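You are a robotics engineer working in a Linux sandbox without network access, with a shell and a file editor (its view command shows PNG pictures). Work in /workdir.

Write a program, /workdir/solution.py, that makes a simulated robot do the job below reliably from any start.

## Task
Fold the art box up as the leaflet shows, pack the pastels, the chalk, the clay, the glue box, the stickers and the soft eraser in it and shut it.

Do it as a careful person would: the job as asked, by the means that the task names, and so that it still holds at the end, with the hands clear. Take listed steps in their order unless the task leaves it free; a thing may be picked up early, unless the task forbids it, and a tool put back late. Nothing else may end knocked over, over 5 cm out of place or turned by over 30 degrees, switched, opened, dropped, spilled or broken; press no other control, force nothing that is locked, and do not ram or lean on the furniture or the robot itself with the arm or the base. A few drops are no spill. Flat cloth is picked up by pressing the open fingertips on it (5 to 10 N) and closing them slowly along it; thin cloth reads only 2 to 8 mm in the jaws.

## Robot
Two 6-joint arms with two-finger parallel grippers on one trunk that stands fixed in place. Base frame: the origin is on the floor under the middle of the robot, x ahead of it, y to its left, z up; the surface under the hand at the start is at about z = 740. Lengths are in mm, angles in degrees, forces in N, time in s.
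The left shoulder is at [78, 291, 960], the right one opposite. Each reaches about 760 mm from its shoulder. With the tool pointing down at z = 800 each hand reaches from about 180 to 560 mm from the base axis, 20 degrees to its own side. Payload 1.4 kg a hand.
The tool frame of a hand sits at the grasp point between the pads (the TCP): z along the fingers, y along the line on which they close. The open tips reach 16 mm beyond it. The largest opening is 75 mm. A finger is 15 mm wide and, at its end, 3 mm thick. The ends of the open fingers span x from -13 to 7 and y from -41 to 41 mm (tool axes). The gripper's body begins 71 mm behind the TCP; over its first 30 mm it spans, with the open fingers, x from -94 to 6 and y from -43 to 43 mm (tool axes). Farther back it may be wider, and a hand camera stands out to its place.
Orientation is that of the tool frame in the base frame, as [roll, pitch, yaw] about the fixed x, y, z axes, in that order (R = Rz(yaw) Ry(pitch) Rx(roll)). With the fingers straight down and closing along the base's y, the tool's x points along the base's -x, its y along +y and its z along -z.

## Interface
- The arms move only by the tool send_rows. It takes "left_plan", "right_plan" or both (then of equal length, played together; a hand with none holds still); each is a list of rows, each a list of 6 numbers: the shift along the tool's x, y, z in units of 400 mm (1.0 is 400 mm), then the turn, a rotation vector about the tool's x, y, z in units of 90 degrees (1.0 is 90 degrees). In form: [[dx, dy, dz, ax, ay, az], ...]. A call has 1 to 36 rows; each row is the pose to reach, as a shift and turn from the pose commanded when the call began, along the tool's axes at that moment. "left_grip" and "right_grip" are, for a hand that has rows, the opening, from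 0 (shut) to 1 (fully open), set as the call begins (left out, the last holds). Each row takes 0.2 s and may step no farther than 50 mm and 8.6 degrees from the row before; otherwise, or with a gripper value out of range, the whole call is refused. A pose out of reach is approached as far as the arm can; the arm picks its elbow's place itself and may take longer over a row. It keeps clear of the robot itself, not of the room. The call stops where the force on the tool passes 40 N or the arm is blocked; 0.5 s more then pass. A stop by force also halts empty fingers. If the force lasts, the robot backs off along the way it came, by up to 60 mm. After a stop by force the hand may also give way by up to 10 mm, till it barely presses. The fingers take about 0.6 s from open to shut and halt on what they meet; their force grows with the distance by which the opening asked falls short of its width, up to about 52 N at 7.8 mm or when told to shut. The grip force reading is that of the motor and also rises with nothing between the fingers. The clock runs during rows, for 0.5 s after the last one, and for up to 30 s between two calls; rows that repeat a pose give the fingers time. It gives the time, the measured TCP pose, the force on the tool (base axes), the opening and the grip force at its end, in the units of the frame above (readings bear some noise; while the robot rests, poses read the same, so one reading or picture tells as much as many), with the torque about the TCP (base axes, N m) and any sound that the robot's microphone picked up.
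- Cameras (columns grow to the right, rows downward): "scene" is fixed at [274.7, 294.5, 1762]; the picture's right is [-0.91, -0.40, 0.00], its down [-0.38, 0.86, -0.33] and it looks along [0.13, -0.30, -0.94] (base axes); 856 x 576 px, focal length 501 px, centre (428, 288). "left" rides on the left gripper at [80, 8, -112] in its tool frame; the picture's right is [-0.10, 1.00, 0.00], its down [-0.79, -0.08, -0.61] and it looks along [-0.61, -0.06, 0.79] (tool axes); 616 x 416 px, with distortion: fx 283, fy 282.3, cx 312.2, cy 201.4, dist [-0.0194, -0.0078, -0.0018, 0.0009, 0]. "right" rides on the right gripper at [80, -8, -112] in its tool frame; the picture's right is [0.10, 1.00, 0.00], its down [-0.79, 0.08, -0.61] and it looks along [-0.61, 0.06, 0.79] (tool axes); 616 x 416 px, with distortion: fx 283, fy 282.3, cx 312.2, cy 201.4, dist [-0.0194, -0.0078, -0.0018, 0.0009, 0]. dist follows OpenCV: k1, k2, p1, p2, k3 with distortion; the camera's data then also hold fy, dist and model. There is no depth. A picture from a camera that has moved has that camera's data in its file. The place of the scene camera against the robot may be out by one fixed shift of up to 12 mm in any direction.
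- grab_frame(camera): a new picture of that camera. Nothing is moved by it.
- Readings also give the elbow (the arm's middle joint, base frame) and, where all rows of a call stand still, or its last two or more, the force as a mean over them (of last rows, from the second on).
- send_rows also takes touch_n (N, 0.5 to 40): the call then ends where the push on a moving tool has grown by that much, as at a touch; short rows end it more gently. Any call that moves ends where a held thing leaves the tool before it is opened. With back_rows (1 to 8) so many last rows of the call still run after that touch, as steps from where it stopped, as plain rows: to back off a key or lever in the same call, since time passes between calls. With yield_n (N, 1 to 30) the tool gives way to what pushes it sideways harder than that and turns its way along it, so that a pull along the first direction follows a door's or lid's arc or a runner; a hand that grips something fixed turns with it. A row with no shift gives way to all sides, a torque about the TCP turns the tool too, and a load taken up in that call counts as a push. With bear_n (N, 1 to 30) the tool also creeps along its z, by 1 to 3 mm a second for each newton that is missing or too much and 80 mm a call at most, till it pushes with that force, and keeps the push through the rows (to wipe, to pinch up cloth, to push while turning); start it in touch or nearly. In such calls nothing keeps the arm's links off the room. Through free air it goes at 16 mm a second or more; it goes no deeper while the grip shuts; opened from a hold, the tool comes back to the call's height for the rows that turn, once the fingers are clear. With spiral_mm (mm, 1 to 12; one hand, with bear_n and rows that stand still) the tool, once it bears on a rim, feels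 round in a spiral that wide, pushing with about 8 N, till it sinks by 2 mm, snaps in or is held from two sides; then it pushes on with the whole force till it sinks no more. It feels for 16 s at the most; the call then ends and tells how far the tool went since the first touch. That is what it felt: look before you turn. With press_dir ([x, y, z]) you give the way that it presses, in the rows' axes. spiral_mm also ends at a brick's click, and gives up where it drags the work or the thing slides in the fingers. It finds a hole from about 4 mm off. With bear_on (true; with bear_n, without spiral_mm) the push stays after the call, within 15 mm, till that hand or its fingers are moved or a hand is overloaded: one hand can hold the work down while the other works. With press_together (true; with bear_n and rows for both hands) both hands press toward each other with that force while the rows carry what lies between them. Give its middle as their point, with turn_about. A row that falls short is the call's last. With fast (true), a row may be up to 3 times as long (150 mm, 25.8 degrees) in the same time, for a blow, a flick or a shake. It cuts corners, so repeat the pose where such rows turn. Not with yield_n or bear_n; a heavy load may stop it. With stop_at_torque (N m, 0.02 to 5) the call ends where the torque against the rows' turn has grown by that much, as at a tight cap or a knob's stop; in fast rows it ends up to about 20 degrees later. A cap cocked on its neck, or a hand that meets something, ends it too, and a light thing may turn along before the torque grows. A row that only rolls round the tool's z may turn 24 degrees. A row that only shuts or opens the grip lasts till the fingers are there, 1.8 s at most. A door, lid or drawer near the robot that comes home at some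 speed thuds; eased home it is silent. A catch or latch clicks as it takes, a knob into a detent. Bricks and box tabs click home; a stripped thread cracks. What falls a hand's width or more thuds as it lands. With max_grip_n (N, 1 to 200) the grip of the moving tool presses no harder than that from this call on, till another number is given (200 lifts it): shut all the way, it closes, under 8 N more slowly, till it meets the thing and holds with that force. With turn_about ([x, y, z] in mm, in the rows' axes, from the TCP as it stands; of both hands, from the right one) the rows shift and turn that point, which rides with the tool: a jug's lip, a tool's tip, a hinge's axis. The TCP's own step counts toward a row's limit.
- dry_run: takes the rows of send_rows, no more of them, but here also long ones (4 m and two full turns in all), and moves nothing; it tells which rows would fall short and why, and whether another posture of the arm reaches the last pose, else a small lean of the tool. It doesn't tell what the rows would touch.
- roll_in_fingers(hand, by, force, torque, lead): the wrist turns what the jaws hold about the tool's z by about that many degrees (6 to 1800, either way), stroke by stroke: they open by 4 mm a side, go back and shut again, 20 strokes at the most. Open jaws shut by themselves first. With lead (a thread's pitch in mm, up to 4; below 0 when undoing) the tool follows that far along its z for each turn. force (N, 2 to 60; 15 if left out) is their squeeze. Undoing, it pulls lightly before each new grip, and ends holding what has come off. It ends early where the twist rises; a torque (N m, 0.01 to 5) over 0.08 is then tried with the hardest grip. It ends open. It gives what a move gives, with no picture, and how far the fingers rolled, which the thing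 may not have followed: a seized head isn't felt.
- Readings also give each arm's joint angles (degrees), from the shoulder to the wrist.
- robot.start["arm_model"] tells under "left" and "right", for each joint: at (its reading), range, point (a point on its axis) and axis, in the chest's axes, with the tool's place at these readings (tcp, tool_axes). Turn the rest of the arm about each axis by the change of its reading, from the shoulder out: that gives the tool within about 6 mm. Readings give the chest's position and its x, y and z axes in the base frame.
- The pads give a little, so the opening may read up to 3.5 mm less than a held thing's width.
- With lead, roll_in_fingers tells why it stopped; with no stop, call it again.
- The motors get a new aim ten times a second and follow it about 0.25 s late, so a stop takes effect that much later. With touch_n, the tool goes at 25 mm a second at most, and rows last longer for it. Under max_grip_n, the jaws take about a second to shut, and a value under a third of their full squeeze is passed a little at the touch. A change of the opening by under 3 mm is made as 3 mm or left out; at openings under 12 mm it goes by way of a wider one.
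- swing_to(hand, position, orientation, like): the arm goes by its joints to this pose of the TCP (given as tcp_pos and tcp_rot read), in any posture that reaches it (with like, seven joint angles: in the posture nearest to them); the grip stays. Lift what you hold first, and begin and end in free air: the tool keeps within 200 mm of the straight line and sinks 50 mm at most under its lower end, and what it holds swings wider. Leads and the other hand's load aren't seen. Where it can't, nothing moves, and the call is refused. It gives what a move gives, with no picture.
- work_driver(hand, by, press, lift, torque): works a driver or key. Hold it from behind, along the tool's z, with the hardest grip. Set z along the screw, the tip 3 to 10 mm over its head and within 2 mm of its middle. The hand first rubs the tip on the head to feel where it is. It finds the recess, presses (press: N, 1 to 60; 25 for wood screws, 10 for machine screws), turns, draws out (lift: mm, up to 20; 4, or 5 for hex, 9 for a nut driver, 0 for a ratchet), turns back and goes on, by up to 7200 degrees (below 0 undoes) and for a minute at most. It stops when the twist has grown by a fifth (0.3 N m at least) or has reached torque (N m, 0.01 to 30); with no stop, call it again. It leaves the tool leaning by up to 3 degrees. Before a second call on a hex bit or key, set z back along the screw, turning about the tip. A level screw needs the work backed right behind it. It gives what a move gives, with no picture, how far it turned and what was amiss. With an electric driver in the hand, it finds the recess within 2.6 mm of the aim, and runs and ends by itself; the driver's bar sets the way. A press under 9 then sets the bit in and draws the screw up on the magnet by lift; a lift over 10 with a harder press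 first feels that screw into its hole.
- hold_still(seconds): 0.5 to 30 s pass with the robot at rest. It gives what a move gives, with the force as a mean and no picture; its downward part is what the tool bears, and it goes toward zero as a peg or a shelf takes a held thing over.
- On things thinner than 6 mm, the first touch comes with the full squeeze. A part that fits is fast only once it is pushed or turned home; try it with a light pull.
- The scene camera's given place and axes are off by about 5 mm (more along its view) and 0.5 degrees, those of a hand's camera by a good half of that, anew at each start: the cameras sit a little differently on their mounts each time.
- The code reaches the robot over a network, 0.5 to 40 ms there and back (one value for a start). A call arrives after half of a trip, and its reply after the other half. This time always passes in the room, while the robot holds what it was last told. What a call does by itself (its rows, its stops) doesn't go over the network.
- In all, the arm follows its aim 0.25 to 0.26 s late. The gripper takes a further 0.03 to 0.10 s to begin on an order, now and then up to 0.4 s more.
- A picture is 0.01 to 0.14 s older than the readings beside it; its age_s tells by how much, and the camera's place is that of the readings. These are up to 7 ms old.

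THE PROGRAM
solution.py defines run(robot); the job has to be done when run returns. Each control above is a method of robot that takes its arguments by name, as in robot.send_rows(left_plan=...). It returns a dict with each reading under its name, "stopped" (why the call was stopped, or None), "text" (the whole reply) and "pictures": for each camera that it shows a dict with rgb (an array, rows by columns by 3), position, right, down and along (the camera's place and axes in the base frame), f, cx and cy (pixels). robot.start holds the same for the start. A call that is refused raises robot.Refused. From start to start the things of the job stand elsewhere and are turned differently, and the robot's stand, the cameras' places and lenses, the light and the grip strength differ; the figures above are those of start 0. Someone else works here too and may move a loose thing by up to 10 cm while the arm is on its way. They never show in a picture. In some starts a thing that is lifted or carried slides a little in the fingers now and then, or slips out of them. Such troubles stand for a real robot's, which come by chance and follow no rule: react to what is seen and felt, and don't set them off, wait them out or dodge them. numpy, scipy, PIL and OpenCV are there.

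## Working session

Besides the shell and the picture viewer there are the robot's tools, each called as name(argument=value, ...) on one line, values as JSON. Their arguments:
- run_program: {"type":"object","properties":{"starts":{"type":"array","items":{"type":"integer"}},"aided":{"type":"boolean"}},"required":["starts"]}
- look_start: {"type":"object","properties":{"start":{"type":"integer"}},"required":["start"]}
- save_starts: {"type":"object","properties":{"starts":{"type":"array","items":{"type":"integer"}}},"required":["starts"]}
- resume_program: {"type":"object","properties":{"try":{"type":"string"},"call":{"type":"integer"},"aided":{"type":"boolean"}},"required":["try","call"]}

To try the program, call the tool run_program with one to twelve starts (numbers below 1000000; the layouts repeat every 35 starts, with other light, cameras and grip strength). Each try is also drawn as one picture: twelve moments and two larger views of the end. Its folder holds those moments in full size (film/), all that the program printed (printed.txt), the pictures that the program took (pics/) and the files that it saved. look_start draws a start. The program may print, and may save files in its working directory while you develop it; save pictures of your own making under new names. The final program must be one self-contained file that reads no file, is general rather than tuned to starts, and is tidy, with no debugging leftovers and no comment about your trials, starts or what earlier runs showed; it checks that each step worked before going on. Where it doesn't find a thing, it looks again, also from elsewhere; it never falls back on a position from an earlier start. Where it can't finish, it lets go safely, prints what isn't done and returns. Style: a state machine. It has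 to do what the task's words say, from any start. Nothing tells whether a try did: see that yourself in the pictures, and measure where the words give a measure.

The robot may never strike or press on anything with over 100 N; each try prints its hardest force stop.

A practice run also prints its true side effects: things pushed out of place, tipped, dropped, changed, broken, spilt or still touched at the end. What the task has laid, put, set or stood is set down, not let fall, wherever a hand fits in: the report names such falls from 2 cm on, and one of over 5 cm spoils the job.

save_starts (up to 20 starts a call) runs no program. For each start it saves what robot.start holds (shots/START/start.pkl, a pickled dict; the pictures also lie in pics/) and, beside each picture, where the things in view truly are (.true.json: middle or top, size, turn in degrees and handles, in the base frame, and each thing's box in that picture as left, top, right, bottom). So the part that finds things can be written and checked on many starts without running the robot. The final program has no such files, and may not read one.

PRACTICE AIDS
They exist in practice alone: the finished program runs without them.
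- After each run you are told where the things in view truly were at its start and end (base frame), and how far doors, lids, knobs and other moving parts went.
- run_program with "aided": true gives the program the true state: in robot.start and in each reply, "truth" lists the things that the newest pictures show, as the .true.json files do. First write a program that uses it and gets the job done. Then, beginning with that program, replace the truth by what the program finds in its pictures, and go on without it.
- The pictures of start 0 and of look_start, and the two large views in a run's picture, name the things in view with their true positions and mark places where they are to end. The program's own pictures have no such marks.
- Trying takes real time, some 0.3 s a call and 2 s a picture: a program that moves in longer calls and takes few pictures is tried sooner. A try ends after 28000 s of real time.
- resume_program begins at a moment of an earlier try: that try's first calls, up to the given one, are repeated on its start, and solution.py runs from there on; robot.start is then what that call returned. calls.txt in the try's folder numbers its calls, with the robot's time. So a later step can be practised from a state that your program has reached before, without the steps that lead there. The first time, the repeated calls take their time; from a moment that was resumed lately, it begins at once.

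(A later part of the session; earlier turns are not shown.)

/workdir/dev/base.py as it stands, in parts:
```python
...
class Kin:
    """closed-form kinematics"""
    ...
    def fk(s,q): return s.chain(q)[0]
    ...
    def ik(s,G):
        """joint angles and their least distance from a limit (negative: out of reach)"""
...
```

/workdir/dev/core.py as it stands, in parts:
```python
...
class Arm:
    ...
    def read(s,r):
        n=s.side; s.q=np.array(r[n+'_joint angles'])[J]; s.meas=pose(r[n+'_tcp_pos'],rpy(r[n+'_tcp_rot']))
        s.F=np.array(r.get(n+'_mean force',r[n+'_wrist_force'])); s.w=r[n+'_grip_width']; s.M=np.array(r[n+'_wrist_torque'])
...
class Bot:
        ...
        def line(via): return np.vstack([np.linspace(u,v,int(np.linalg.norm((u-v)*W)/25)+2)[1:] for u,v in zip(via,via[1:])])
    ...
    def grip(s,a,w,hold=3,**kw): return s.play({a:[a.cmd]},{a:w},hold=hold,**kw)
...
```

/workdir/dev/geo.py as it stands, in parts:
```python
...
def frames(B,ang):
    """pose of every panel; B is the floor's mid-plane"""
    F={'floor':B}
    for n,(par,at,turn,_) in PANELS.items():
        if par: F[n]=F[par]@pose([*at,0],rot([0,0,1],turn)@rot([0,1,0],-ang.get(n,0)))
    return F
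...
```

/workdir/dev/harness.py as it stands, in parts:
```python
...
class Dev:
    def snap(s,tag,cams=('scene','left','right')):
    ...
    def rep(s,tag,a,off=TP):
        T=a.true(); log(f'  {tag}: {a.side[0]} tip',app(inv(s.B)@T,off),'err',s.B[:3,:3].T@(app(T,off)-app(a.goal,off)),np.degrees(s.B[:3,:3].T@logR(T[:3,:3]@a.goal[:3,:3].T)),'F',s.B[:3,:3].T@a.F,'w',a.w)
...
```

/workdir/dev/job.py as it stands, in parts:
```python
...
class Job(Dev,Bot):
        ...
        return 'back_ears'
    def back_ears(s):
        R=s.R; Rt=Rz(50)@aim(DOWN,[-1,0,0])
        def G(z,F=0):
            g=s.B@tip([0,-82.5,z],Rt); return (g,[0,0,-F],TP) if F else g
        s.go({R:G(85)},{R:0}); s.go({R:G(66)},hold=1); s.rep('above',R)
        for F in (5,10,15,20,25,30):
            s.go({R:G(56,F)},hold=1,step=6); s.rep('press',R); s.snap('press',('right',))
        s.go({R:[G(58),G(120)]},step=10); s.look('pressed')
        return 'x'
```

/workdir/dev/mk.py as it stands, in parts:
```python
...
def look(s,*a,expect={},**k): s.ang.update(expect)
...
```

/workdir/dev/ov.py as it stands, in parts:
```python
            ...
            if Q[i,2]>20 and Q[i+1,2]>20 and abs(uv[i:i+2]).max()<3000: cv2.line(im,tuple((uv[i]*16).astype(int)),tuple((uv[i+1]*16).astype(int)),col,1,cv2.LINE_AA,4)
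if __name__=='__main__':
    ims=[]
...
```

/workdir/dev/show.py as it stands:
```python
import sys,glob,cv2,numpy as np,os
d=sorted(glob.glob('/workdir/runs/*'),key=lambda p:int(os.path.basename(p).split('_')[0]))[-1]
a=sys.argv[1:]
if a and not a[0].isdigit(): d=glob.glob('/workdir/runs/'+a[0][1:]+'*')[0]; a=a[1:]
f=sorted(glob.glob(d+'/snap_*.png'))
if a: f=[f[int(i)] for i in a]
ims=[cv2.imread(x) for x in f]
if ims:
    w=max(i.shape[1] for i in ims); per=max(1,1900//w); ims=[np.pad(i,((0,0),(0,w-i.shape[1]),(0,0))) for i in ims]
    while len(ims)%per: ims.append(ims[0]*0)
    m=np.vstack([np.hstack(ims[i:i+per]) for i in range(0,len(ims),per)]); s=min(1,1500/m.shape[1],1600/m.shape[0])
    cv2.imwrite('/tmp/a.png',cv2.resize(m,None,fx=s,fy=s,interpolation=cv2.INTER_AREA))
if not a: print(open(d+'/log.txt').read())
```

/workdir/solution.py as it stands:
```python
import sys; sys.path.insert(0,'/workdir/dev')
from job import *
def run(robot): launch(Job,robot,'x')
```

View /tmp/a.png

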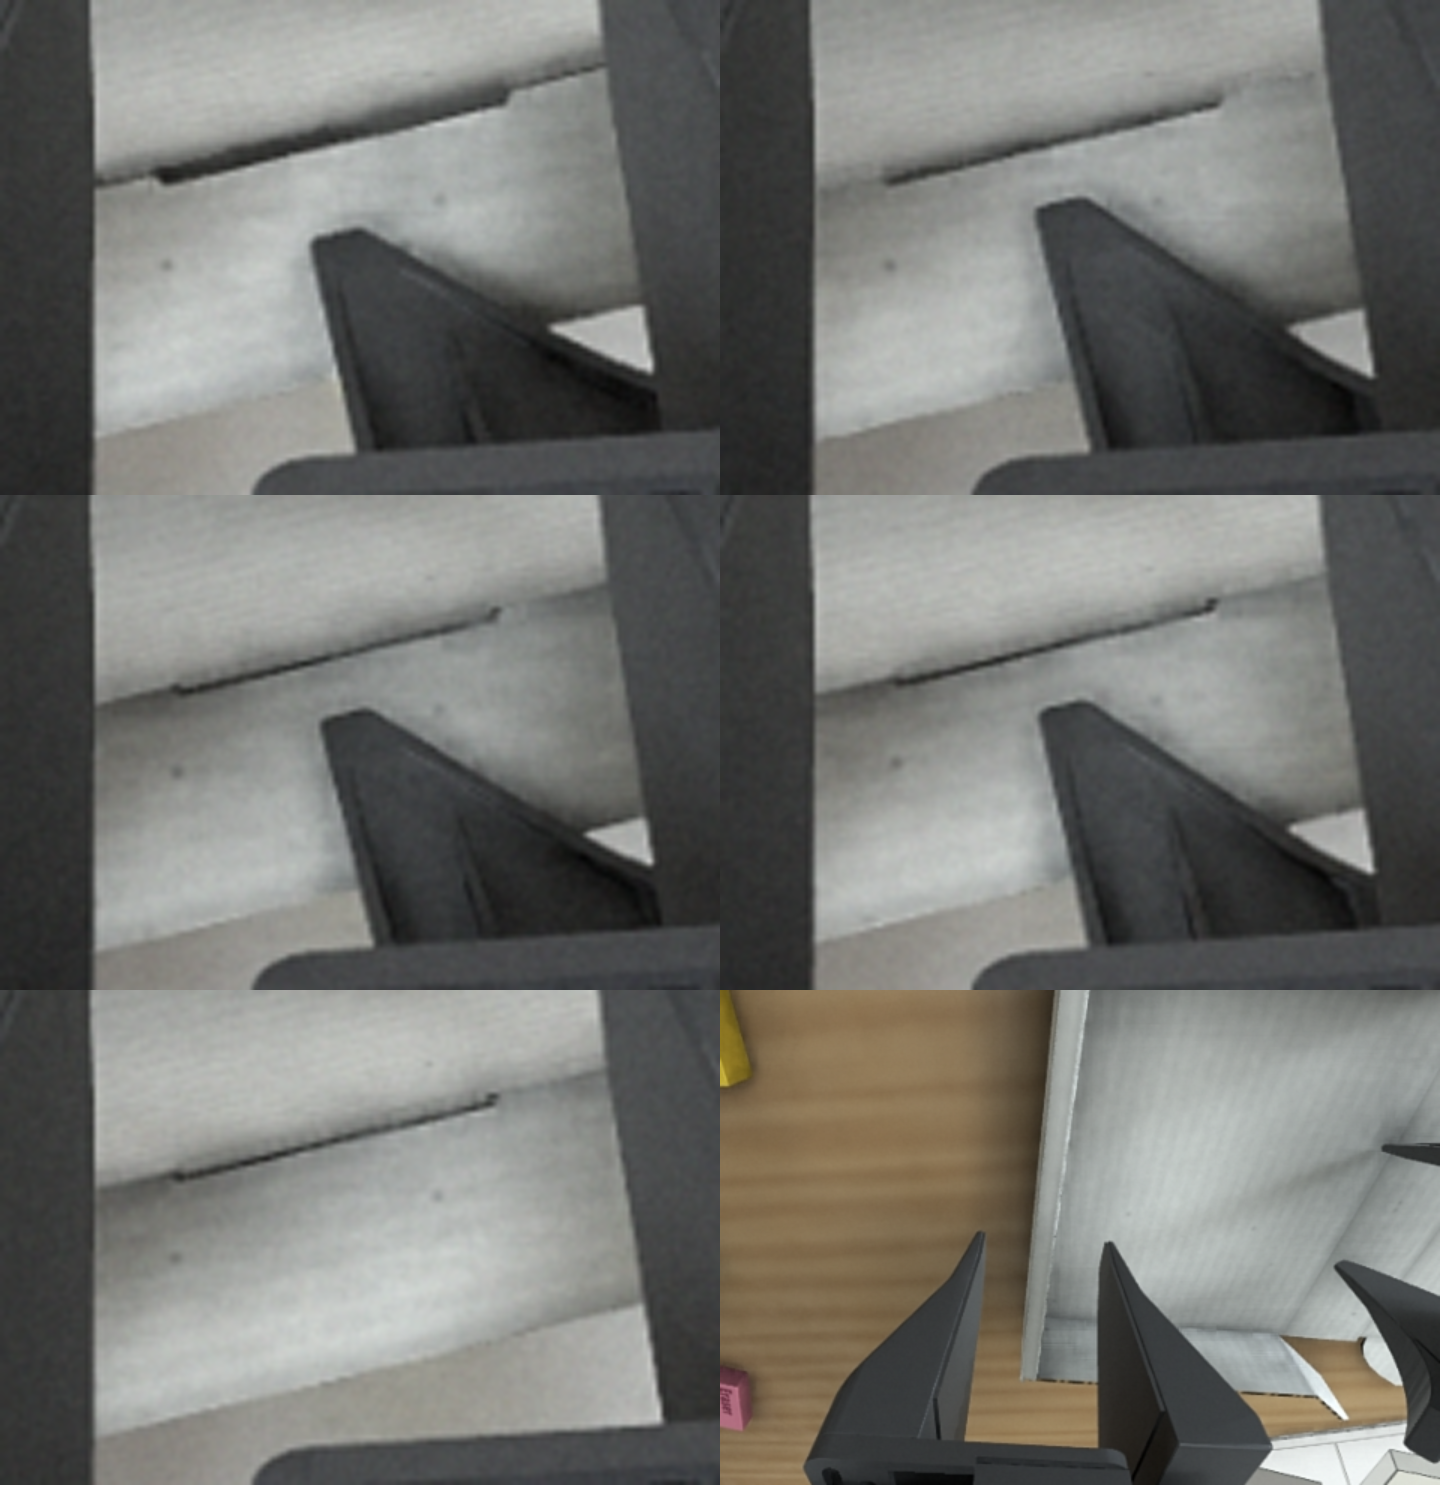

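```bash
cd /workdir; python3 - <<'E'
s=open('dev/job.py').read()
i=s.index("    def back_ears")
s=s[:i]+'''    def back_ears(s):
        L,R=s.L,s.R; R0=aim(DOWN,[-1,0,0])
        def G(lean,y=-83.2,F=5,x=0):
            off=(0,0,TIP-42); return s.B@tip([x,y,53],Rx(lean)@R0,off),[0,0,-F],off
        s.go({R:G(0,F=0)},{R:30},hold=1)
        r=s.grip(R,0,5,max_grip_n=4); s.rep('light',R); s.snap('light',('left',)); log(r['text'],list(r))
        r=s.go({R:G(-4)},hold=2,turn=1); s.rep('light',R); s.snap('light',('left',))
        r=s.grip(R,0,5,max_grip_n=12); s.rep('light',R); s.snap('light',('left',))
        r=s.go({R:G(-12)},hold=2,turn=1); s.rep('light',R); s.snap('light',('left',))
        r=s.go({R:G(0)},hold=2,turn=2); s.rep('light',R); s.snap('light',('left',))
        s.grip(R,40,3,max_grip_n=200); s.snap('open',('left',))
        off=(0,21.5,TIP)
        def H(z,F): return s.B@tip([0,-77,z],Rx(-10)@R0,off),F,off
        s.go({R:H(15,[0,0,0])},hold=1)
        for F in ([0,-4,-3],[0,-8,-6],[0,-14,-10]):
            s.go({R:H(15,F)},hold=1,step=5); s.rep('one',R,off); s.snap('one',('left',))
        s.go({R:[G(0,F=0),up(G(0)[0],70)]},step=10); s.look('pressed')
        return 'x'
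'''
open('dev/job.py','w').write(s)
E
python3 dev/mk.py x back_ears 032
```

```text
resume 032_start25 call 166
== x at call 178, 17 s
 mock ok
```

resume_program(try="032_start25", call=166, aided=true)

```text
start 25: the program ran to its end; ended at 259 s after 22 calls; force stops 0; side effects: art box is still touched; picture: runs/034_start25/film.png
truly, at the start (base frame, mm): art box middle [461.0, -111.0, 741.0], turned 0.0 degrees; pastels middle [312.0, 308.0, 748.0], turned 93.0 degrees; art box inside top [461.0, -110.0, 743.0], turned 0.0 degrees; chalk middle [594.0, 296.0, 750.0], turned -97.0 degrees; clay middle [423.0, 337.0, 749.0], turned -167.0 degrees; glue box middle [413.0, -396.0, 750.0], turned 1.0 degrees; stickers middle [310.0, -307.0, 750.0], turned -9.0 degrees; soft eraser middle [554.0, -418.0, 748.0], turned -25.0 degrees; art box left front ear middle [332.0, -223.0, 741.0], turned to -0.0 degrees (shut 90.0, open 0.0); art box left side middle [333.0, -110.0, 741.0], turned to 0.0 degrees (shut 90.0, open 0.0); art box front wall middle [460.0, -225.0, 741.0], turned to -0.0 degrees (shut 90.0, open 0.0); art box wall top middle [460.0, -255.0, 741.0], turned to -0.0 degrees (shut 90.0, open 0.0); art box inner wall middle [460.0, -284.0, 741.0], turned to -0.0 degrees (shut 90.0, open 0.0); art box left back ear middle [334.0, 2.0, 741.0], turned to 0.0 degrees (shut 90.0, open 0.0); art box back wall middle [462.0, 2.0, 741.0], turned to -0.0 degrees (shut 90.0, open 0.0); art box right front ear middle [588.0, -225.0, 741.0], turned to -0.0 degrees (shut 90.0, open 0.0)
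truly, at the end (base frame, mm): art box middle [409.0, -75.0, 741.0], turned -11.0 degrees; pastels middle [312.0, 308.0, 748.0], turned 93.0 degrees; art box inside top [409.0, -73.0, 743.0], turned -11.0 degrees; chalk middle [594.0, 296.0, 750.0], turned -97.0 degrees; clay middle [423.0, 337.0, 749.0], turned -167.0 degrees; glue box middle [413.0, -396.0, 750.0], turned 1.0 degrees; stickers middle [310.0, -307.0, 750.0], turned -9.0 degrees; soft eraser middle [554.0, -418.0, 748.0], turned -25.0 degrees; art box back wall middle [430.0, 37.0, 742.0], turned to 0.5 degrees (shut 90.0, open 0.0); art box wall top middle [394.0, -157.0, 795.0], turned to 80.4 degrees (shut 90.0, open 0.0); art box inner wall middle [394.0, -153.0, 770.0], turned to 98.7 degrees (shut 90.0, open 0.0); art box front wall middle [393.0, -160.0, 768.0], turned to 89.5 degrees (shut 90.0, open 0.0); art box right back ear middle [546.0, 8.0, 768.0], turned to -36.8 degrees (shut 90.0, open 0.0); art box left back ear middle [311.0, 52.0, 768.0], turned to -38.4 degrees (shut 90.0, open 0.0); art box lid middle [450.0, 143.0, 742.0], turned to -0.6 degrees (shut 90.0, open 0.0); art box right side middle [509.0, -93.0, 768.0], turned to 90.1 degrees (shut 90.0, open 0.0)
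truly, parts that move: art box left front ear turns from 90 (shut) to 0 (open) degrees: -0 at the start, -0 to -0 on the way, -0 at the end; art box left side turns from 90 (shut) to 0 (open) degrees: 0 at the start, 0 to 89.9 on the way, 89.9 at the end; art box front wall turns from 90 (shut) to 0 (open) degrees: -0 at the start, -0 to 90.5 on the way, 89.5 at the end; art box wall top turns from 90 (shut) to 0 (open) degrees: -0 at the start, -0 to 80.5 on the way, 80.4 at the end; art box inner wall turns from 90 (shut) to 0 (open) degrees: -0 at the start, -0 to 109.7 on the way, 98.7 at the end; art box left back ear turns from 90 (shut) to 0 (open) degrees: 0 at the start, -38.4 to 0 on the way, -38.4 at the end; art box back wall turns from 90 (shut) to 0 (open) degrees: -0 at the start, -0 to 0.9 on the way, 0.5 at the end; art box right front ear turns from 90 (shut) to 0 (open) degrees: -0 at the start, -0 to -0 on the way, -0 at the end
```

```bash
cd /workdir; python3 dev/show.py
```

```text
resume /workdir/runs/032_start25/ck_back_ears_233.00.pkl 233.0
  light: r tip [ -0.1 -82.2  11.7] err [-0.1  1.   0.7] [ 0.  -0.3 -0.1] F [-0.1  0.   0.4] w 8.5
SNAP 0 light B [409.  -74.2] -10.6 tilt 0 inner=110 front=90 top=70 fbe=-37 nbe=-38 near=90 far=90
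time_s: 237.7
left_tcp_pos: [417.7, 15.1, 758.7]
left_tcp_rot: [171.8, 35.5, 78.6]
left_wrist_force: [0.9, 0.6, 22.9]
left_mean force: [0.84, 0.82, 22.86]
left_wrist_torque: [0.04, 0.63, -0.04]
left_grip_width: 59.5
left_grasp_force: 0.0
left_joint angles: [32.6, 41.8, 0.0, 104.4, 10.8, 61.0, -60.1]
left_elbow: [224.9, 193.9, 1157.0]
right_tcp_pos: [392.0, -157.1, 769.6]
right_tcp_rot: [179.7, -0.8, 171.8]
right_wrist_force: [-0.6, -0.2, 0.3]
right_mean force: [-0.14, 0.05, 0.4]
right_wrist_torque: [0.0, 0.03, 0.04]
right_grip_width: 8.5
right_grasp_force: 39.3
right_joint angles: [19.7, 42.1, 0.0, 97.2, 41.3, 89.4, 28.0]
right_elbow: [245.2, -233.0, 1156.1]
right joints allow a turn about the tool's z of: [90.0, -150.0]
chest position: [-0.2, -0.0, 960.0]
chest axes: [[1.0, 0.0, 0.0003], [0.0, 1.0, 0.0], [-0.0003, 0.0, 1.0]] ['stopped', 'text', 'time_s', 'left_tcp_pos', 'left_tcp_rot', 'left_wrist_force', 'left_mean force', 'left_wrist_torque', 'left_grip_width', 'left_grasp_force', 'left_joint angles', 'left_elbow', 'right_tcp_pos', 'right_tcp_rot', 'right_wrist_force', 'right_mean force', 'right_wrist_torque', 'right_grip_width', 'right_grasp_force', 'right_joint angles', 'right_elbow', "right joints allow a turn about the tool's z of", 'chest position', 'chest axes', 'truth', 'pictures']
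  light: r tip [ -0.4 -82.4  11.1] err [-0.4  3.7 -0. ] [ 1.8  0.2 -0.2] F [-2.3 -1.6  4.5] w 8.6
SNAP 1 light B [409.  -74.2] -10.6 tilt 0 inner=108 front=90 top=72 fbe=-37 nbe=-38 near=90 far=90
  light: r tip [ -0.5 -82.5  11.2] err [-0.5  3.7  0.1] [ 1.8  0.2 -0.2] F [-1.9 -1.3  4.3] w 8.6
SNAP 2 light B [409.  -74.2] -10.6 tilt 0 inner=108 front=90 top=72 fbe=-37 nbe=-38 near=90 far=90
   >> ['heard: click, click']
  light: r tip [ -0.6 -83.4  12.1] err [-0.6  8.5  0.1] [ 3.3  0.7 -0.5] F [-0.8 -2.2  3.7] w 12.3
SNAP 3 light B [409.  -74.2] -10.6 tilt 0 inner=101 front=90 top=79 fbe=-37 nbe=-38 near=90 far=90
  light: r tip [  0.4 -83.    9.4] err [ 0.4  0.2 -1.6] [-0.3 -0.2 -0.3] F [1.8 1.1 3.9] w 9.3
SNAP 4 light B [409.  -74.2] -10.6 tilt 0 front=90 inner=101 top=79 fbe=-37 nbe=-38 near=90 far=90
SNAP 5 open B [409.  -74.2] -10.6 tilt 0 front=90 inner=100 top=79 fbe=-37 nbe=-38 near=90
  one: r tip [  1.3 -79.   14.7] err [ 1.3 -2.  -0.3] [-0.7 -0.4  0. ] F [0.4 2.7 2. ] w 40.5
SNAP 6 one B [409.1 -74.1] -10.7 tilt 0 front=90 inner=100 top=80 fbe=-37 nbe=-38 far=90
  one: r tip [  2.  -80.9  12.1] err [ 2.  -3.9 -2.9] [-1.  -0.6  0. ] F [-0.1  7.2  2.9] w 40.8
SNAP 7 one B [409.1 -74.1] -10.7 tilt 0 front=90 inner=100 top=80 fbe=-37 nbe=-38 far=90
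  one: r tip [  2.3 -83.   11. ] err [ 2.3 -6.  -4. ] [-1.5 -0.6 -0.1] F [-1.7 12.1  6.9] w 41.1
SNAP 8 one B [409.1 -74.3] -10.6 tilt 0 front=90 inner=100 top=80 fbe=-37 nbe=-38 far=90
SNAP 9 pressed B [409.1 -74.7] -10.6 tilt 0 top=80 inner=99 front=90 fbe=-37 nbe=-38 far=90
== x at call 187, 259 s
```

```bash
cd /workdir; mkdir -p src; cat > src/a_math.py <<'E'
"""Folds the art box from its flat blank, packs six things in it and shuts it.

Lengths are in mm, angles in degrees and forces in N. A pose is a 4 x 4 matrix.
"""
import itertools
import math
from collections import namedtuple

import cv2
import numpy as np
from scipy import ndimage, optimize
from scipy.spatial.transform import Rotation

# ---------------------------------------------------------------- geometry

DOWN = np.array([0.0, 0.0, -1.0])


def sin(angle):
    return np.sin(np.radians(angle))


def cos(angle):
    return np.cos(np.radians(angle))


def unit(v):
    v = np.asarray(v, float)
    return v / np.linalg.norm(v, axis=-1, keepdims=True)


def rotv(v):
    """The rotation matrix of a rotation vector in radians."""
    return cv2.Rodrigues(np.asarray(v, float))[0]


def logr(R):
    return Rotation.from_matrix(R).as_rotvec()


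def Rx(angle):
    return rotv([math.radians(angle), 0, 0])


def Ry(angle):
    return rotv([0, math.radians(angle), 0])


def Rz(angle):
    return rotv([0, 0, math.radians(angle)])


def pose(p=(0, 0, 0), R=np.eye(3)):
    T = np.eye(4)
    T[:3, :3], T[:3, 3] = R, p
    return T


def inv(T):
    return pose(-T[:3, :3].T @ T[:3, 3], T[:3, :3].T)


def app(T, points):
    return np.asarray(points, float) @ T[:3, :3].T + T[:3, 3]


def up(T, height):
    return pose([0, 0, height]) @ T


def about(point, R):
    """The motion that turns by R about a point."""
    return pose(point, R) @ pose(-np.asarray(point, float))


def aim(z, x):
    """The orientation with this z axis and its x axis as near as can be to x."""
    z = unit(z)
    x = unit(np.asarray(x, float) - z * np.dot(x, z))
    return np.c_[x, np.cross(z, x), z]


def blend(A, B, part):
    return pose(A[:3, 3] + part * (B[:3, 3] - A[:3, 3]), A[:3, :3] @ rotv(part * logr(A[:3, :3].T @ B[:3, :3])))


def gap(A, B):
    """The distance and the angle between two poses."""
    trace = np.trace(A[:3, :3].T @ B[:3, :3])
    return np.array([np.linalg.norm(A[:3, 3] - B[:3, 3]), math.degrees(math.acos(np.clip((trace - 1) / 2, -1, 1)))])


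def yaw_of(T):
    return math.degrees(math.atan2(T[1, 0], T[0, 0]))


def wrap(angle, period=360):
    return (angle + period / 2) % period - period / 2


def outside(outline, points):
    """How far each point lies outside a convex outline; below 0 inside it."""
    sides = np.roll(outline, -1, 0) - outline
    rel = points[..., None, :2] - outline
    turns = sides[:, 0] * rel[..., 1] - sides[:, 1] * rel[..., 0]
    inside = (turns >= 0).all(-1) | (turns <= 0).all(-1)
    along = np.clip((rel * sides).sum(-1) / (sides * sides).sum(1), 0, 1)
    nearest = np.linalg.norm(rel - along[..., None] * sides, axis=-1).min(-1)
    return np.where(inside, -nearest, nearest)


def rectangle(length, width):
    return np.array([(-1, -1), (1, -1), (1, 1), (-1, 1)]) * [length / 2, width / 2]
E
cat > src/b_arm.py <<'E'


# ---------------------------------------------------------------- the arms

JOINTS = [0, 1, 3, 4, 5, 6]  # where the six joints stand among the seven readings
LIMITS = np.array([[-148, 173], [-88, 118], [2, 175], [-88, 88], [2, 178], [-118, 118.0]])
STIFFNESS = np.array([80, 80, 80, 10, 10, 10.0])  # N m per radian
SHOULDER, UPPER_ARM, FOREARM, WRIST_LINK, FOREARM_BEND = 20.0, 264.0, 252.2, 74.1, 13.76
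WRIST = np.array([-44.1, 0, -166.2])  # the wrist's centre in the tool frame
TIP = np.array([0, 0, 14.0])  # the fingertips in the tool frame
TRUNK = np.array([[-110, -455, 825.0], [155, 455, 890.0]])  # the slab that carries both arms
FINGER_BALLS = 28


def tip_at(point, R, offset=TIP):
    """The tool pose that puts a point of the tool at a point in the room."""
    return pose(np.asarray(point, float) - R @ np.asarray(offset, float), R)


class Kinematics:
    """One arm in closed form. Every method also takes stacks of postures or poses."""

    def __init__(self, side):
        self.sign = 1 if side == 'right' else -1
        self.base = np.array([60, -300.0 * self.sign, 960])

    def chain(self, q):
        """The tool's pose, a point on each joint's axis and the axes."""
        q1, q2, q3, q4, q5, q6 = np.moveaxis(np.asarray(q, float)[..., None], -2, 0)
        upward = np.zeros_like(q1) + [0, 0, 1.0]
        out = cos(q1) * [1, 0, 0] + self.sign * sin(q1) * [0, 1, 0]
        across = np.cross(upward, out)

        def way(pitch):
            return out * sin(pitch) + upward * cos(pitch)

        shoulder = self.base + SHOULDER * out
        elbow = shoulder + UPPER_ARM * way(q2)
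        forearm = elbow + FOREARM * way(q2 + q3 - FOREARM_BEND)
        link, swivel = way(q2 + q3 + q4), way(q2 + q3 + q4 + 90)
        wrist = forearm + WRIST_LINK * link
        z = link * sin(q5) + self.sign * across * cos(q5)
        x = swivel * cos(q6) + self.sign * np.cross(z, swivel) * sin(q6)
        T = np.zeros(z.shape[:-1] + (4, 4))
        T[..., :3, :3] = np.stack([x, np.cross(z, x), z], -1)
        T[..., :3, 3] = wrist - T[..., :3, :3] @ WRIST
        T[..., 3, 3] = 1
        points = np.stack([self.base + 0 * out, shoulder, elbow, forearm, wrist, wrist], -2)
        axes = np.stack([self.sign * upward, across, across, across, self.sign * swivel, self.sign * z], -2)
        return T, points, axes

    def forward(self, q):
        return self.chain(q)[0]

    def inverse(self, T):
        """The joint angles for a tool pose and their least distance from a limit; below 0 it is out of reach."""
        T = np.asarray(T)
        wx, wy, wz = np.moveaxis(T[..., :3, :3] @ WRIST + T[..., :3, 3] - self.base, -1, 0)
        bearing = np.arctan2(wy, wx)
        c, s = np.cos(bearing), np.sin(bearing)
        (x0, x1, x2), (z0, z1, z2) = [(c * T[..., 0, k] + s * T[..., 1, k], c * T[..., 1, k] - s * T[..., 0, k],
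                                       T[..., 2, k]) for k in (0, 2)]
        pitch = np.arctan2(z0, z2) % (2 * np.pi)
        cp, sp = np.cos(pitch), np.sin(pitch)
        reach, height = np.hypot(wx, wy) - SHOULDER - WRIST_LINK * sp, wz - WRIST_LINK * cp
        span = np.hypot(reach, height)
        bend = np.arccos(np.clip((span ** 2 - UPPER_ARM ** 2 - FOREARM ** 2) / (2 * UPPER_ARM * FOREARM), -1, 1))
        q2 = np.arctan2(reach, height) - np.arctan2(FOREARM * np.sin(bend), UPPER_ARM + FOREARM * np.cos(bend))
        q3 = bend + math.radians(FOREARM_BEND)
        q5 = np.arccos(np.clip(self.sign * z1, -1, 1))
        q6 = np.arctan2(self.sign * (x1 * (z2 * cp + z0 * sp) - z1 * (x0 * sp + x2 * cp)), x0 * cp - x2 * sp)
        q = np.degrees(np.stack([self.sign * bearing, q2, q3, pitch - q2 - q3, q5, q6], -1))
        slack = np.minimum(q - LIMITS[:, 0], LIMITS[:, 1] - q).min(-1)
        return q, np.minimum(slack, (UPPER_ARM + FOREARM - 4 - span) / 2)

    def hand(self, opening):
        """Balls (x, y, z, radius) that fill the hand, in the tool frame; the fingers come first."""
        layers = ((10, (-5, 3), 3), (0, (-13, 1), 4.5), (-15, (-24, -12, 0), 6.5),
                  (-32, (-36, -19, -3), 10), (-50, (-50, -29, -8), 14), (-61, (-80,), 11))
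        balls = [(x, side * (opening / 2 + r), z, r) for side in (-1, 1) for z, xs, r in layers for x in xs]
        balls += [(x, y, -84, 20) for x in (-76, -44, -12) for y in (-26, 0, 26)]
        balls += [(-44, 0, z, 36) for z in (-125, -160, -185)]
        balls += [(x, -self.sign * y, z, r) for x, y, z, r in ((80, 8, -112, 19), (45, 5, -118, 9), (15, 2, -124, 9))]
        return np.array(balls, float)

    def balls(self, q, opening):
        """The centres of the balls that fill the hand and the arm, and their radii."""
        T, points, axes = self.chain(q)
        hand = self.hand(opening)
        _, _, elbow, forearm, wrist, _ = np.moveaxis(points, -2, 0)
        shoulder, back = points[..., 1, :], -self.sign * axes[..., 4, :]
        over = unit(np.cross(forearm - elbow, axes[..., 2, :]))
        links = [(forearm + (elbow - forearm) * part + over * rise, r) for part, rise, r in
                 ((0, 0, 42), (0.2, 12, 36), (0.4, 24, 36), (0.6, 36, 38), (0.8, 48, 42), (1, 20, 55))]
        links += [(wrist + back * 55, 38), (forearm + back * 45, 34)]
        links += [(elbow + (shoulder - elbow) * part, 42) for part in (0.3, 0.6)]
        centres = hand[:, :3] @ np.swapaxes(T[..., :3, :3], -1, -2) + T[..., None, :3, 3]
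        centres = np.concatenate([centres, np.stack([p for p, _ in links], -2)], -2)
        return centres, np.r_[hand[:, 3], [r for _, r in links]]
E
cat > src/c_box.py <<'E'


# ---------------------------------------------------------------- the box

TABLE, CARD = 740.0, 2.8
Panel = namedtuple('Panel', 'parent hinge heading outline')


def strip(length, width, end_width=None):
    end_width = end_width or width
    return np.array([(0, -width / 2), (length, -end_width / 2), (length, end_width / 2), (0, width / 2)])


def flipped(outline):
    return outline[::-1] * [1, -1]


EAR = np.array([(0, -23.2), (59.9, -23.2), (59.9, 14.5), (39.9, 24.5), (0, 24.5)])
WING = np.array([(0, -75.5), (12.9, -71.8), (27.9, -56.4), (44.6, -26.8), (44.6, 57.8), (0, 75.3)])

# The box's frame lies in the middle of its floor, x across the box and y toward the lid. A panel's frame lies in
# the middle of its crease, u away from the crease, v along it and n toward the inside. Hinge and heading place the
# crease on the parent. The near side is the one toward the robot.
PANELS = {
    'floor': Panel(None, (0, 0), 0, rectangle(203, 173.2)),
    'far': Panel('floor', (101.5, 0), 0, strip(52.8, 166.4)),
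    'near': Panel('floor', (-101.5, 0), 180, strip(52.8, 166.4)),
    'far_front_ear': Panel('far', (26.4, -83.2), -90, EAR),
    'far_back_ear': Panel('far', (26.4, 83.2), 90, flipped(EAR)),
    'near_front_ear': Panel('near', (26.4, 83.2), 90, flipped(EAR)),
    'near_back_ear': Panel('near', (26.4, -83.2), -90, EAR),
    'front': Panel('floor', (0, -86.6), -90, strip(53.1, 203)),
    'top': Panel('front', (53.1, 0), 0, strip(6.8, 198)),
    'inner': Panel('top', (6.8, 0), 0, strip(50.1, 197.2, 191.4)),
    'back': Panel('floor', (0, 86.6), 90, strip(53.1, 203)),
    'lid': Panel('back', (53.1, 0), 0, strip(163.1, 194.2)),
    'flap': Panel('lid', (163.1, 0), 0, strip(45, 184.4, 160.6)),
    'far_wing': Panel('lid', (81.5, -97.1), -90, WING),
    'near_wing': Panel('lid', (81.5, 97.1), 90, flipped(WING)),
}


class Box:
    """Where the box's floor is and how far each crease is folded."""

    def __init__(self, floor, angles=()):
        self.floor = floor
        self.angles = {**dict.fromkeys(list(PANELS)[1:], 0.0), **dict(angles)}
        self.frames = {'floor': floor}

    def but(self, floor=None, **angles):
        return Box(self.floor if floor is None else floor, {**self.angles, **angles})

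    def __getitem__(self, name):
        """The pose of a panel."""
        if name not in self.frames:
            panel = PANELS[name]
            self.frames[name] = self[panel.parent] @ pose([*panel.hinge, 0], Rz(panel.heading) @ Ry(-self.angles[name]))
        return self.frames[name]

    def corners(self, name):
        outline = PANELS[name].outline
        return app(self[name], np.c_[outline, np.zeros(len(outline))])

    def room(self, centres, radii, skip=()):
        """The distance of each ball from the nearest panel, as far as it is under 40 mm."""
        room = np.full(centres.shape[:-1], 40.0)
        radii = np.broadcast_to(radii, room.shape)
        for name, panel in PANELS.items():
            if name not in skip:
                local = app(inv(self[name]), centres)
                low, high = panel.outline.min(0), panel.outline.max(0)
                near = np.linalg.norm(local - np.clip(local, [*low, 0], [*high, 0]), axis=-1) - radii < 40
                local = local[near]
                distance = np.hypot(np.maximum(outside(panel.outline, local), 0), local[:, 2])
                room[near] = np.minimum(room[near], distance - radii[near] - CARD / 2)
        return room


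def on_table(x, y, yaw):
    """The pose of the box's floor lying on the table."""
    return pose([x, y, TABLE + CARD / 2], Rz(yaw))


def pinch(u, v, slant, camera):
    """A grip in a panel's frame: the fingertips at (u, v), the hand leaning from u toward v by slant.

    The hand's camera is on the side of v with camera = 1 and on the other with -1.
    """
    c, s = cos(slant), sin(slant)
    return tip_at([u, v, 0], aim([-c, -s, 0], [-s * camera, c * camera, 0]))
E
cat > dev/lib.py <<'E'
"""development: all source parts in one namespace"""
import glob as _g, pickle, time
for _f in sorted(_g.glob('/workdir/src/*.py')): exec(compile(open(_f).read(),_f,'exec'))
np.set_printoptions(precision=1,suppress=True,linewidth=200)
E
cat > dev/t14.py <<'E'
from lib import *
import base,geo
K=Kinematics('left'); O=base.Kin(None,'left'); rng=np.random.default_rng(0)
q=rng.uniform([-40,0,40,-60,20,-100],[60,80,130,60,160,100],(2000,6))
t=time.time(); T=K.forward(q); q2,e=K.inverse(T); c,r=K.balls(q,30); print(time.time()-t, abs(T[5]-O.fk(q[5])).max(), np.median(abs(q2-q).max(1)), abs(c[5]-geo.balls(O,'left',q[5],30)[:,:3]).max(), K.inverse(T[5]), O.ik(T[5]))
b=Box(on_table(400,-70,-10),dict(near=90,far=90)); t=time.time(); b.room(c,r); print(time.time()-t)
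E
cd dev; python3 t14.py
```

```text
0.01846599578857422 0.0 2.842170943040401e-14 0.2443100394558968 (array([ 28.8,  31.1,  52.2,  26.6,  93.5, -38. ]), np.float64(12.347762902354077)) (array([ 28.8,  31.1,  52.2,  26.6,  93.5, -38. ]), 12.347762902354077)
0.15975189208984375
```

```bash
cd /workdir/dev; cat > t15.py <<'E'
from lib import *
KL,KR=Kinematics('left'),Kinematics('right')
tray=Box(np.eye(4),dict(near=90,far=90,front=90,top=90,inner=90,near_front_ear=90,far_front_ear=90,near_back_ear=-38,far_back_ear=-38))
t2=tray.but(near_back_ear=82,far_back_ear=82,back=48)
def ear(side,top):
    n=side+'_back_ear'; u=1 if side=='near' else -1; out=[]
    for c in (1,-1):
        for sl in (75,90,105):
            g=pinch(43,u*7,u*sl,c); bs=[tray.but(**{n:e}) for e in np.linspace(-38,top,8)]
            out.append(((c,sl),[(bs[0],bs[0][n]@g@pose([0,0,-45]))]+[(b,b[n]@g) for b in bs]))
    return out
def wing(side):
    n=side+'_wing'; u=-1 if side=='near' else 1; out=[]
    for sl in (45,60):
      for b0,b1 in itertools.product((35,55,75,90),repeat=2):
        g=pinch(36,u*48,u*sl,u); bs=[t2.but(**{n:e},back=b0+(b1-b0)*e/150) for e in np.linspace(0,150,7)]
        out.append(((sl,b0,b1),[(b,b[n]@g) for b in bs]))
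    return out
def flap():
    out=[]
    for sl in (-45,-20,0,20,45):
      for c in (1,-1):
       for b1 in (10,25,40):
        g=pinch(35,np.sign(sl)*50,sl,c); bs=[t2.but(flap=e,back=48+(b1-48)*e/130,near_wing=82,far_wing=82) for e in np.linspace(0,130,7)]
        out.append(((sl,c,b1),[(b,b['flap']@g) for b in bs]))
    return out
def hold():
    return [((x,sl,c),[(tray,tray['front']@pinch(20,x,sl,c))]) for x in (0,) for sl in (-25,0,25) for c in (1,-1)]
P=[(x,y,a) for x in (400,440,480) for a in (-45,-30,-15,0,15,30,45) for y in (-110,-70,-30,10,50,90)]
Bs=np.array([on_table(*p) for p in P])
def scan(K,alts):
    best=np.full(len(P),-99.); arg=[None]*len(P)
    for tag,path in alts:
        m=np.full(len(P),99.)
        for b,G in path:
            q,e=K.inverse(Bs@G); c,r=K.balls(q,10); c=c[:,28:]; r=r[28:]
            loc=np.einsum('pji,pkj->pki',Bs[:,:3,:3],c-Bs[:,None,:3,3]); d=np.linalg.norm(c-np.clip(c,*TRUNK),axis=-1)-r
            m=np.minimum.reduce([m,e,(b.room(loc[:,12:],r[12:])).min(1)+5,(c[...,2]-r-TABLE).min(1),d.min(1)])
        for i in np.nonzero(m>best)[0]: best[i]=m[i]; arg[i]=tag
    return best,arg
if __name__=='__main__':
  res={n:scan(K,a) for n,K,a in (('hold',KR,hold()),('nearE150',KL,ear('near',150)),('farE150',KL,ear('far',150)),('farE120',KL,ear('far',120)),('nearW',KL,wing('near')),('farW',KL,wing('far')),('flap',KL,flap()))}
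  print(' '*12,'   '.join(f'{n:^23}' for n in res))
  for i in range(0,len(P),6):
    print(f'{P[i][0]} {P[i][2]:4d}    ',' | '.join(' '.join(f'{v:3.0f}' if v>0 else '  .' for v in r[0][i:i+6]) for r in res.values()))
  for p in ((400,-30,0),(440,10,15),(440,10,-15)): print(p,[r[1][P.index(p)] for r in res.values()])
E
time python3 t15.py
```

```text
                      hold                    nearE150                   farE150                   farE120                    nearW                     farW                      flap          
400  -45      45  45  43  44  41  40 |   5  11  17  23  29  36 |   .   .   .   .   .   . |   .   .   .   .   .   . |   .   .   .   .   .   . |   .   .   .   .   .   . |  22  19  15   8   .   .
400  -30      45  45  45  45  43  39 |   .   .   4  12  20  23 |   .   .   .   .   .   . |   .   .   .   .   .   . |   .   .   .   .   .   . |   .   .   .   .   .   . |  40  37  34  30  27  25
400  -15      45  45  45  44  40  38 |   .   .   .   .   .   9 |   .   .   .   2   .   . |   .   .   .   2   .   . |   .   .   .   .   .   . |   .   .   .   .   .   . |  35  35  32  24  19  16
400    0      45  45  42  39  38  38 |   .   .   .   .   .   . |   .   .   7  15  11   6 |   .   .   7  15  11   6 |  12  10   7   4   .   . |   .   .   .   .   .   . |  23  33  37  35  34  26
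400   15      43  41  38  38  38  38 |   .   .   .   .   .   . |   2  11  15  19  24  19 |   8  16  23  27  24  19 |  30  32  30  23  18  12 |   .   .   .   .   .   . |   6  10  10  13  19  19
400   30      39  38  38  38  38  38 |   .   .   .   .   .   . |   .   .   5  10  16  22 |  18  26  30  33  35  33 |  17  22  26  28  30  28 |  29  23  14   4   .   . |   .   2   5  10  15  20
400   45      38  38  38  38  38  38 |   .   .   .   .   .   . |   .   .   .   .   .   7 |   5  14  20  24  26  30 |   4   4  10  16  18  22 |  28  28  29  32  22  12 |   .   1   5  10  13  17
440  -45      45  45  45  41  38  34 |   .   4  11  20  27  33 |   .   .   .   .   .   . |   .   .   .   .   .   . |   .   .   .   .   .   . |   .   .   .   .   .   . |   3   0   .   .   .   .
440  -30      45  45  45  42  38  38 |   .   .   .   6  13  20 |   .   .   .   .   .   . |   .   .   .   .   .   . |   .   .   .   .   .   . |   .   .   .   .   .   . |  40  37  34  32  31  22
440  -15      45  43  41  38  38  38 |   .   .   .   .   .   9 |   .   .   .   .   .   . |   .   .   .   .   .   . |   .   .   .   .   .   . |   .   .   .   .   .   . |  36  40  36  32  28  26
440    0      41  39  38  38  38  38 |   .   .   .   .   .   . |   .   .   .   .   5   5 |   .   .   .   .   5   5 |   5   2   .   .   .   . |   .   .   .   .   .   . |  25  33  36  35  35  28
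440   15      38  38  38  38  38  38 |   .   .   .   .   .   . |   .   .   5  13  20  18 |   .   .   5  13  20  18 |  28  26  23  19  14   9 |   .   .   .   .   .   . |   7  13  21  30  38  36
440   30      38  38  38  38  38  34 |   .   .   .   .   .   . |   .   .   2   7  12  17 |   2  15  26  30  29  31 |  17  23  27  30  32  27 |  27  17   7   .   .   . |   .   4   7  13  13  14
440   45      38  38  38  38  34  23 |   .   .   .   .   .   . |   .   .   .   .   1   7 |   8  12  16  21  26  32 |   4   4  12  18  23  26 |  32  28  29  31  20  11 |   .   .   1   5   8  12
480  -45      45  44  42  39  32  21 |   3   7  12  17  22  28 |   .   .   .   .   .   . |   .   .   .   .   .   . |   .   .   .   .   .   . |   .   .   .   .   .   . |   .   .   .   .   .   .
480  -30      43  41  38  38  38  29 |   .   .   2   7  14  20 |   .   .   .   .   .   . |   .   .   .   .   .   . |   .   .   .   .   .   . |   .   .   .   .   .   . |  40  37  32  25  17   7
480  -15      38  38  38  38  38  33 |   .   .   .   .   .   8 |   .   .   .   .   .   . |   .   .   .   .   .   . |   .   .   .   .   .   . |   .   .   .   .   .   . |  39  43  42  39  35  33
480    0      38  38  38  38  38  33 |   .   .   .   .   .   . |   .   .   .   .   .   . |   .   .   .   .   .   . |   .   .   .   .   .   . |   .   .   .   .   .   . |  26  32  35  35  36  30
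480   15      38  38  38  38  38  27 |   .   .   .   .   .   . |   .   .   .   .   1   6 |   .   .   .   .   1   6 |  21  18  17  13   9   3 |   .   .   .   .   .   . |  22  19  19  28  37  36
480   30      38  38  38  38  29  18 |   .   .   .   .   .   . |   .   .   4   8  13  18 |   .   .  10  16  19  22 |  17  23  28  31  33  26 |  18   8   .   .   .   . |   3   3   9  11  18  26
480   45      38  38  34  26  17   7 |   .   .   .   .   .   . |   .   .   .   .   2   8 |   2  12  18  23  28  30 |   4   4  13  19  24  28 |  28  28  28  29  18   8 |   .   .   .   4  10  13
(400, -30, 0) [(0, 0, -1), (-1, 105), (1, 90), (1, 90), (60, 90, 35), (60, 55, 35), (20, 1, 10)]
(440, 10, 15) [(0, -25, -1), (1, 75), (1, 90), (1, 90), (60, 90, 35), (60, 35, 35), (20, 1, 10)]
(440, 10, -15) [(0, -25, -1), (1, 75), (1, 90), (1, 90), (60, 90, 35), None, (45, 1, 25)]
real	0m4.129s
user	0m4.102s
sys	0m0.103s
```

```bash
cd /workdir/dev; cat > top2.py <<'E'
from lib import *
import sys,json
def topview(p,k=.3):
    y,x=np.meshgrid(np.arange(800,-800,-1/k),np.arange(1000,100,-1/k)); P=np.stack([x,y,0*x+740],-1)
    C=(P-p['position'])@np.c_[p['right'],p['down'],p['along']]; uv=C[...,:2]/C[...,2:]*p['f']+[p['cx'],p['cy']]
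    return cv2.remap(p['rgb'][:,:,::-1],uv[...,0].astype('f'),uv[...,1].astype('f'),cv2.INTER_LINEAR)
ims=[]
for s in map(int,sys.argv[1:]):
    st=pickle.load(open(f'/workdir/shots/{s}/start.pkl','rb')); im=topview(st['pictures']['scene'])
    cv2.putText(im,str(s),(5,22),0,.7,(0,0,255),2)
    for x in (300,400,500,600,700): cv2.line(im,(0,int((1000-x)*.3)),(12,int((1000-x)*.3)),(0,255,255),1)
    cv2.drawMarker(im,(int(872*.3),int(600*.3)),(0,0,255),cv2.MARKER_CROSS,8); ims.append(im)
while len(ims)%4: ims.append(ims[0]*0)
cv2.imwrite('/tmp/a.png',np.vstack([np.hstack(ims[i:i+4]) for i in range(0,len(ims),4)]))
E
python3 top2.py $(seq 0 19); cp /tmp/a.png /tmp/b.png; python3 top2.py $(seq 20 34)
```

```text
(no output)
```

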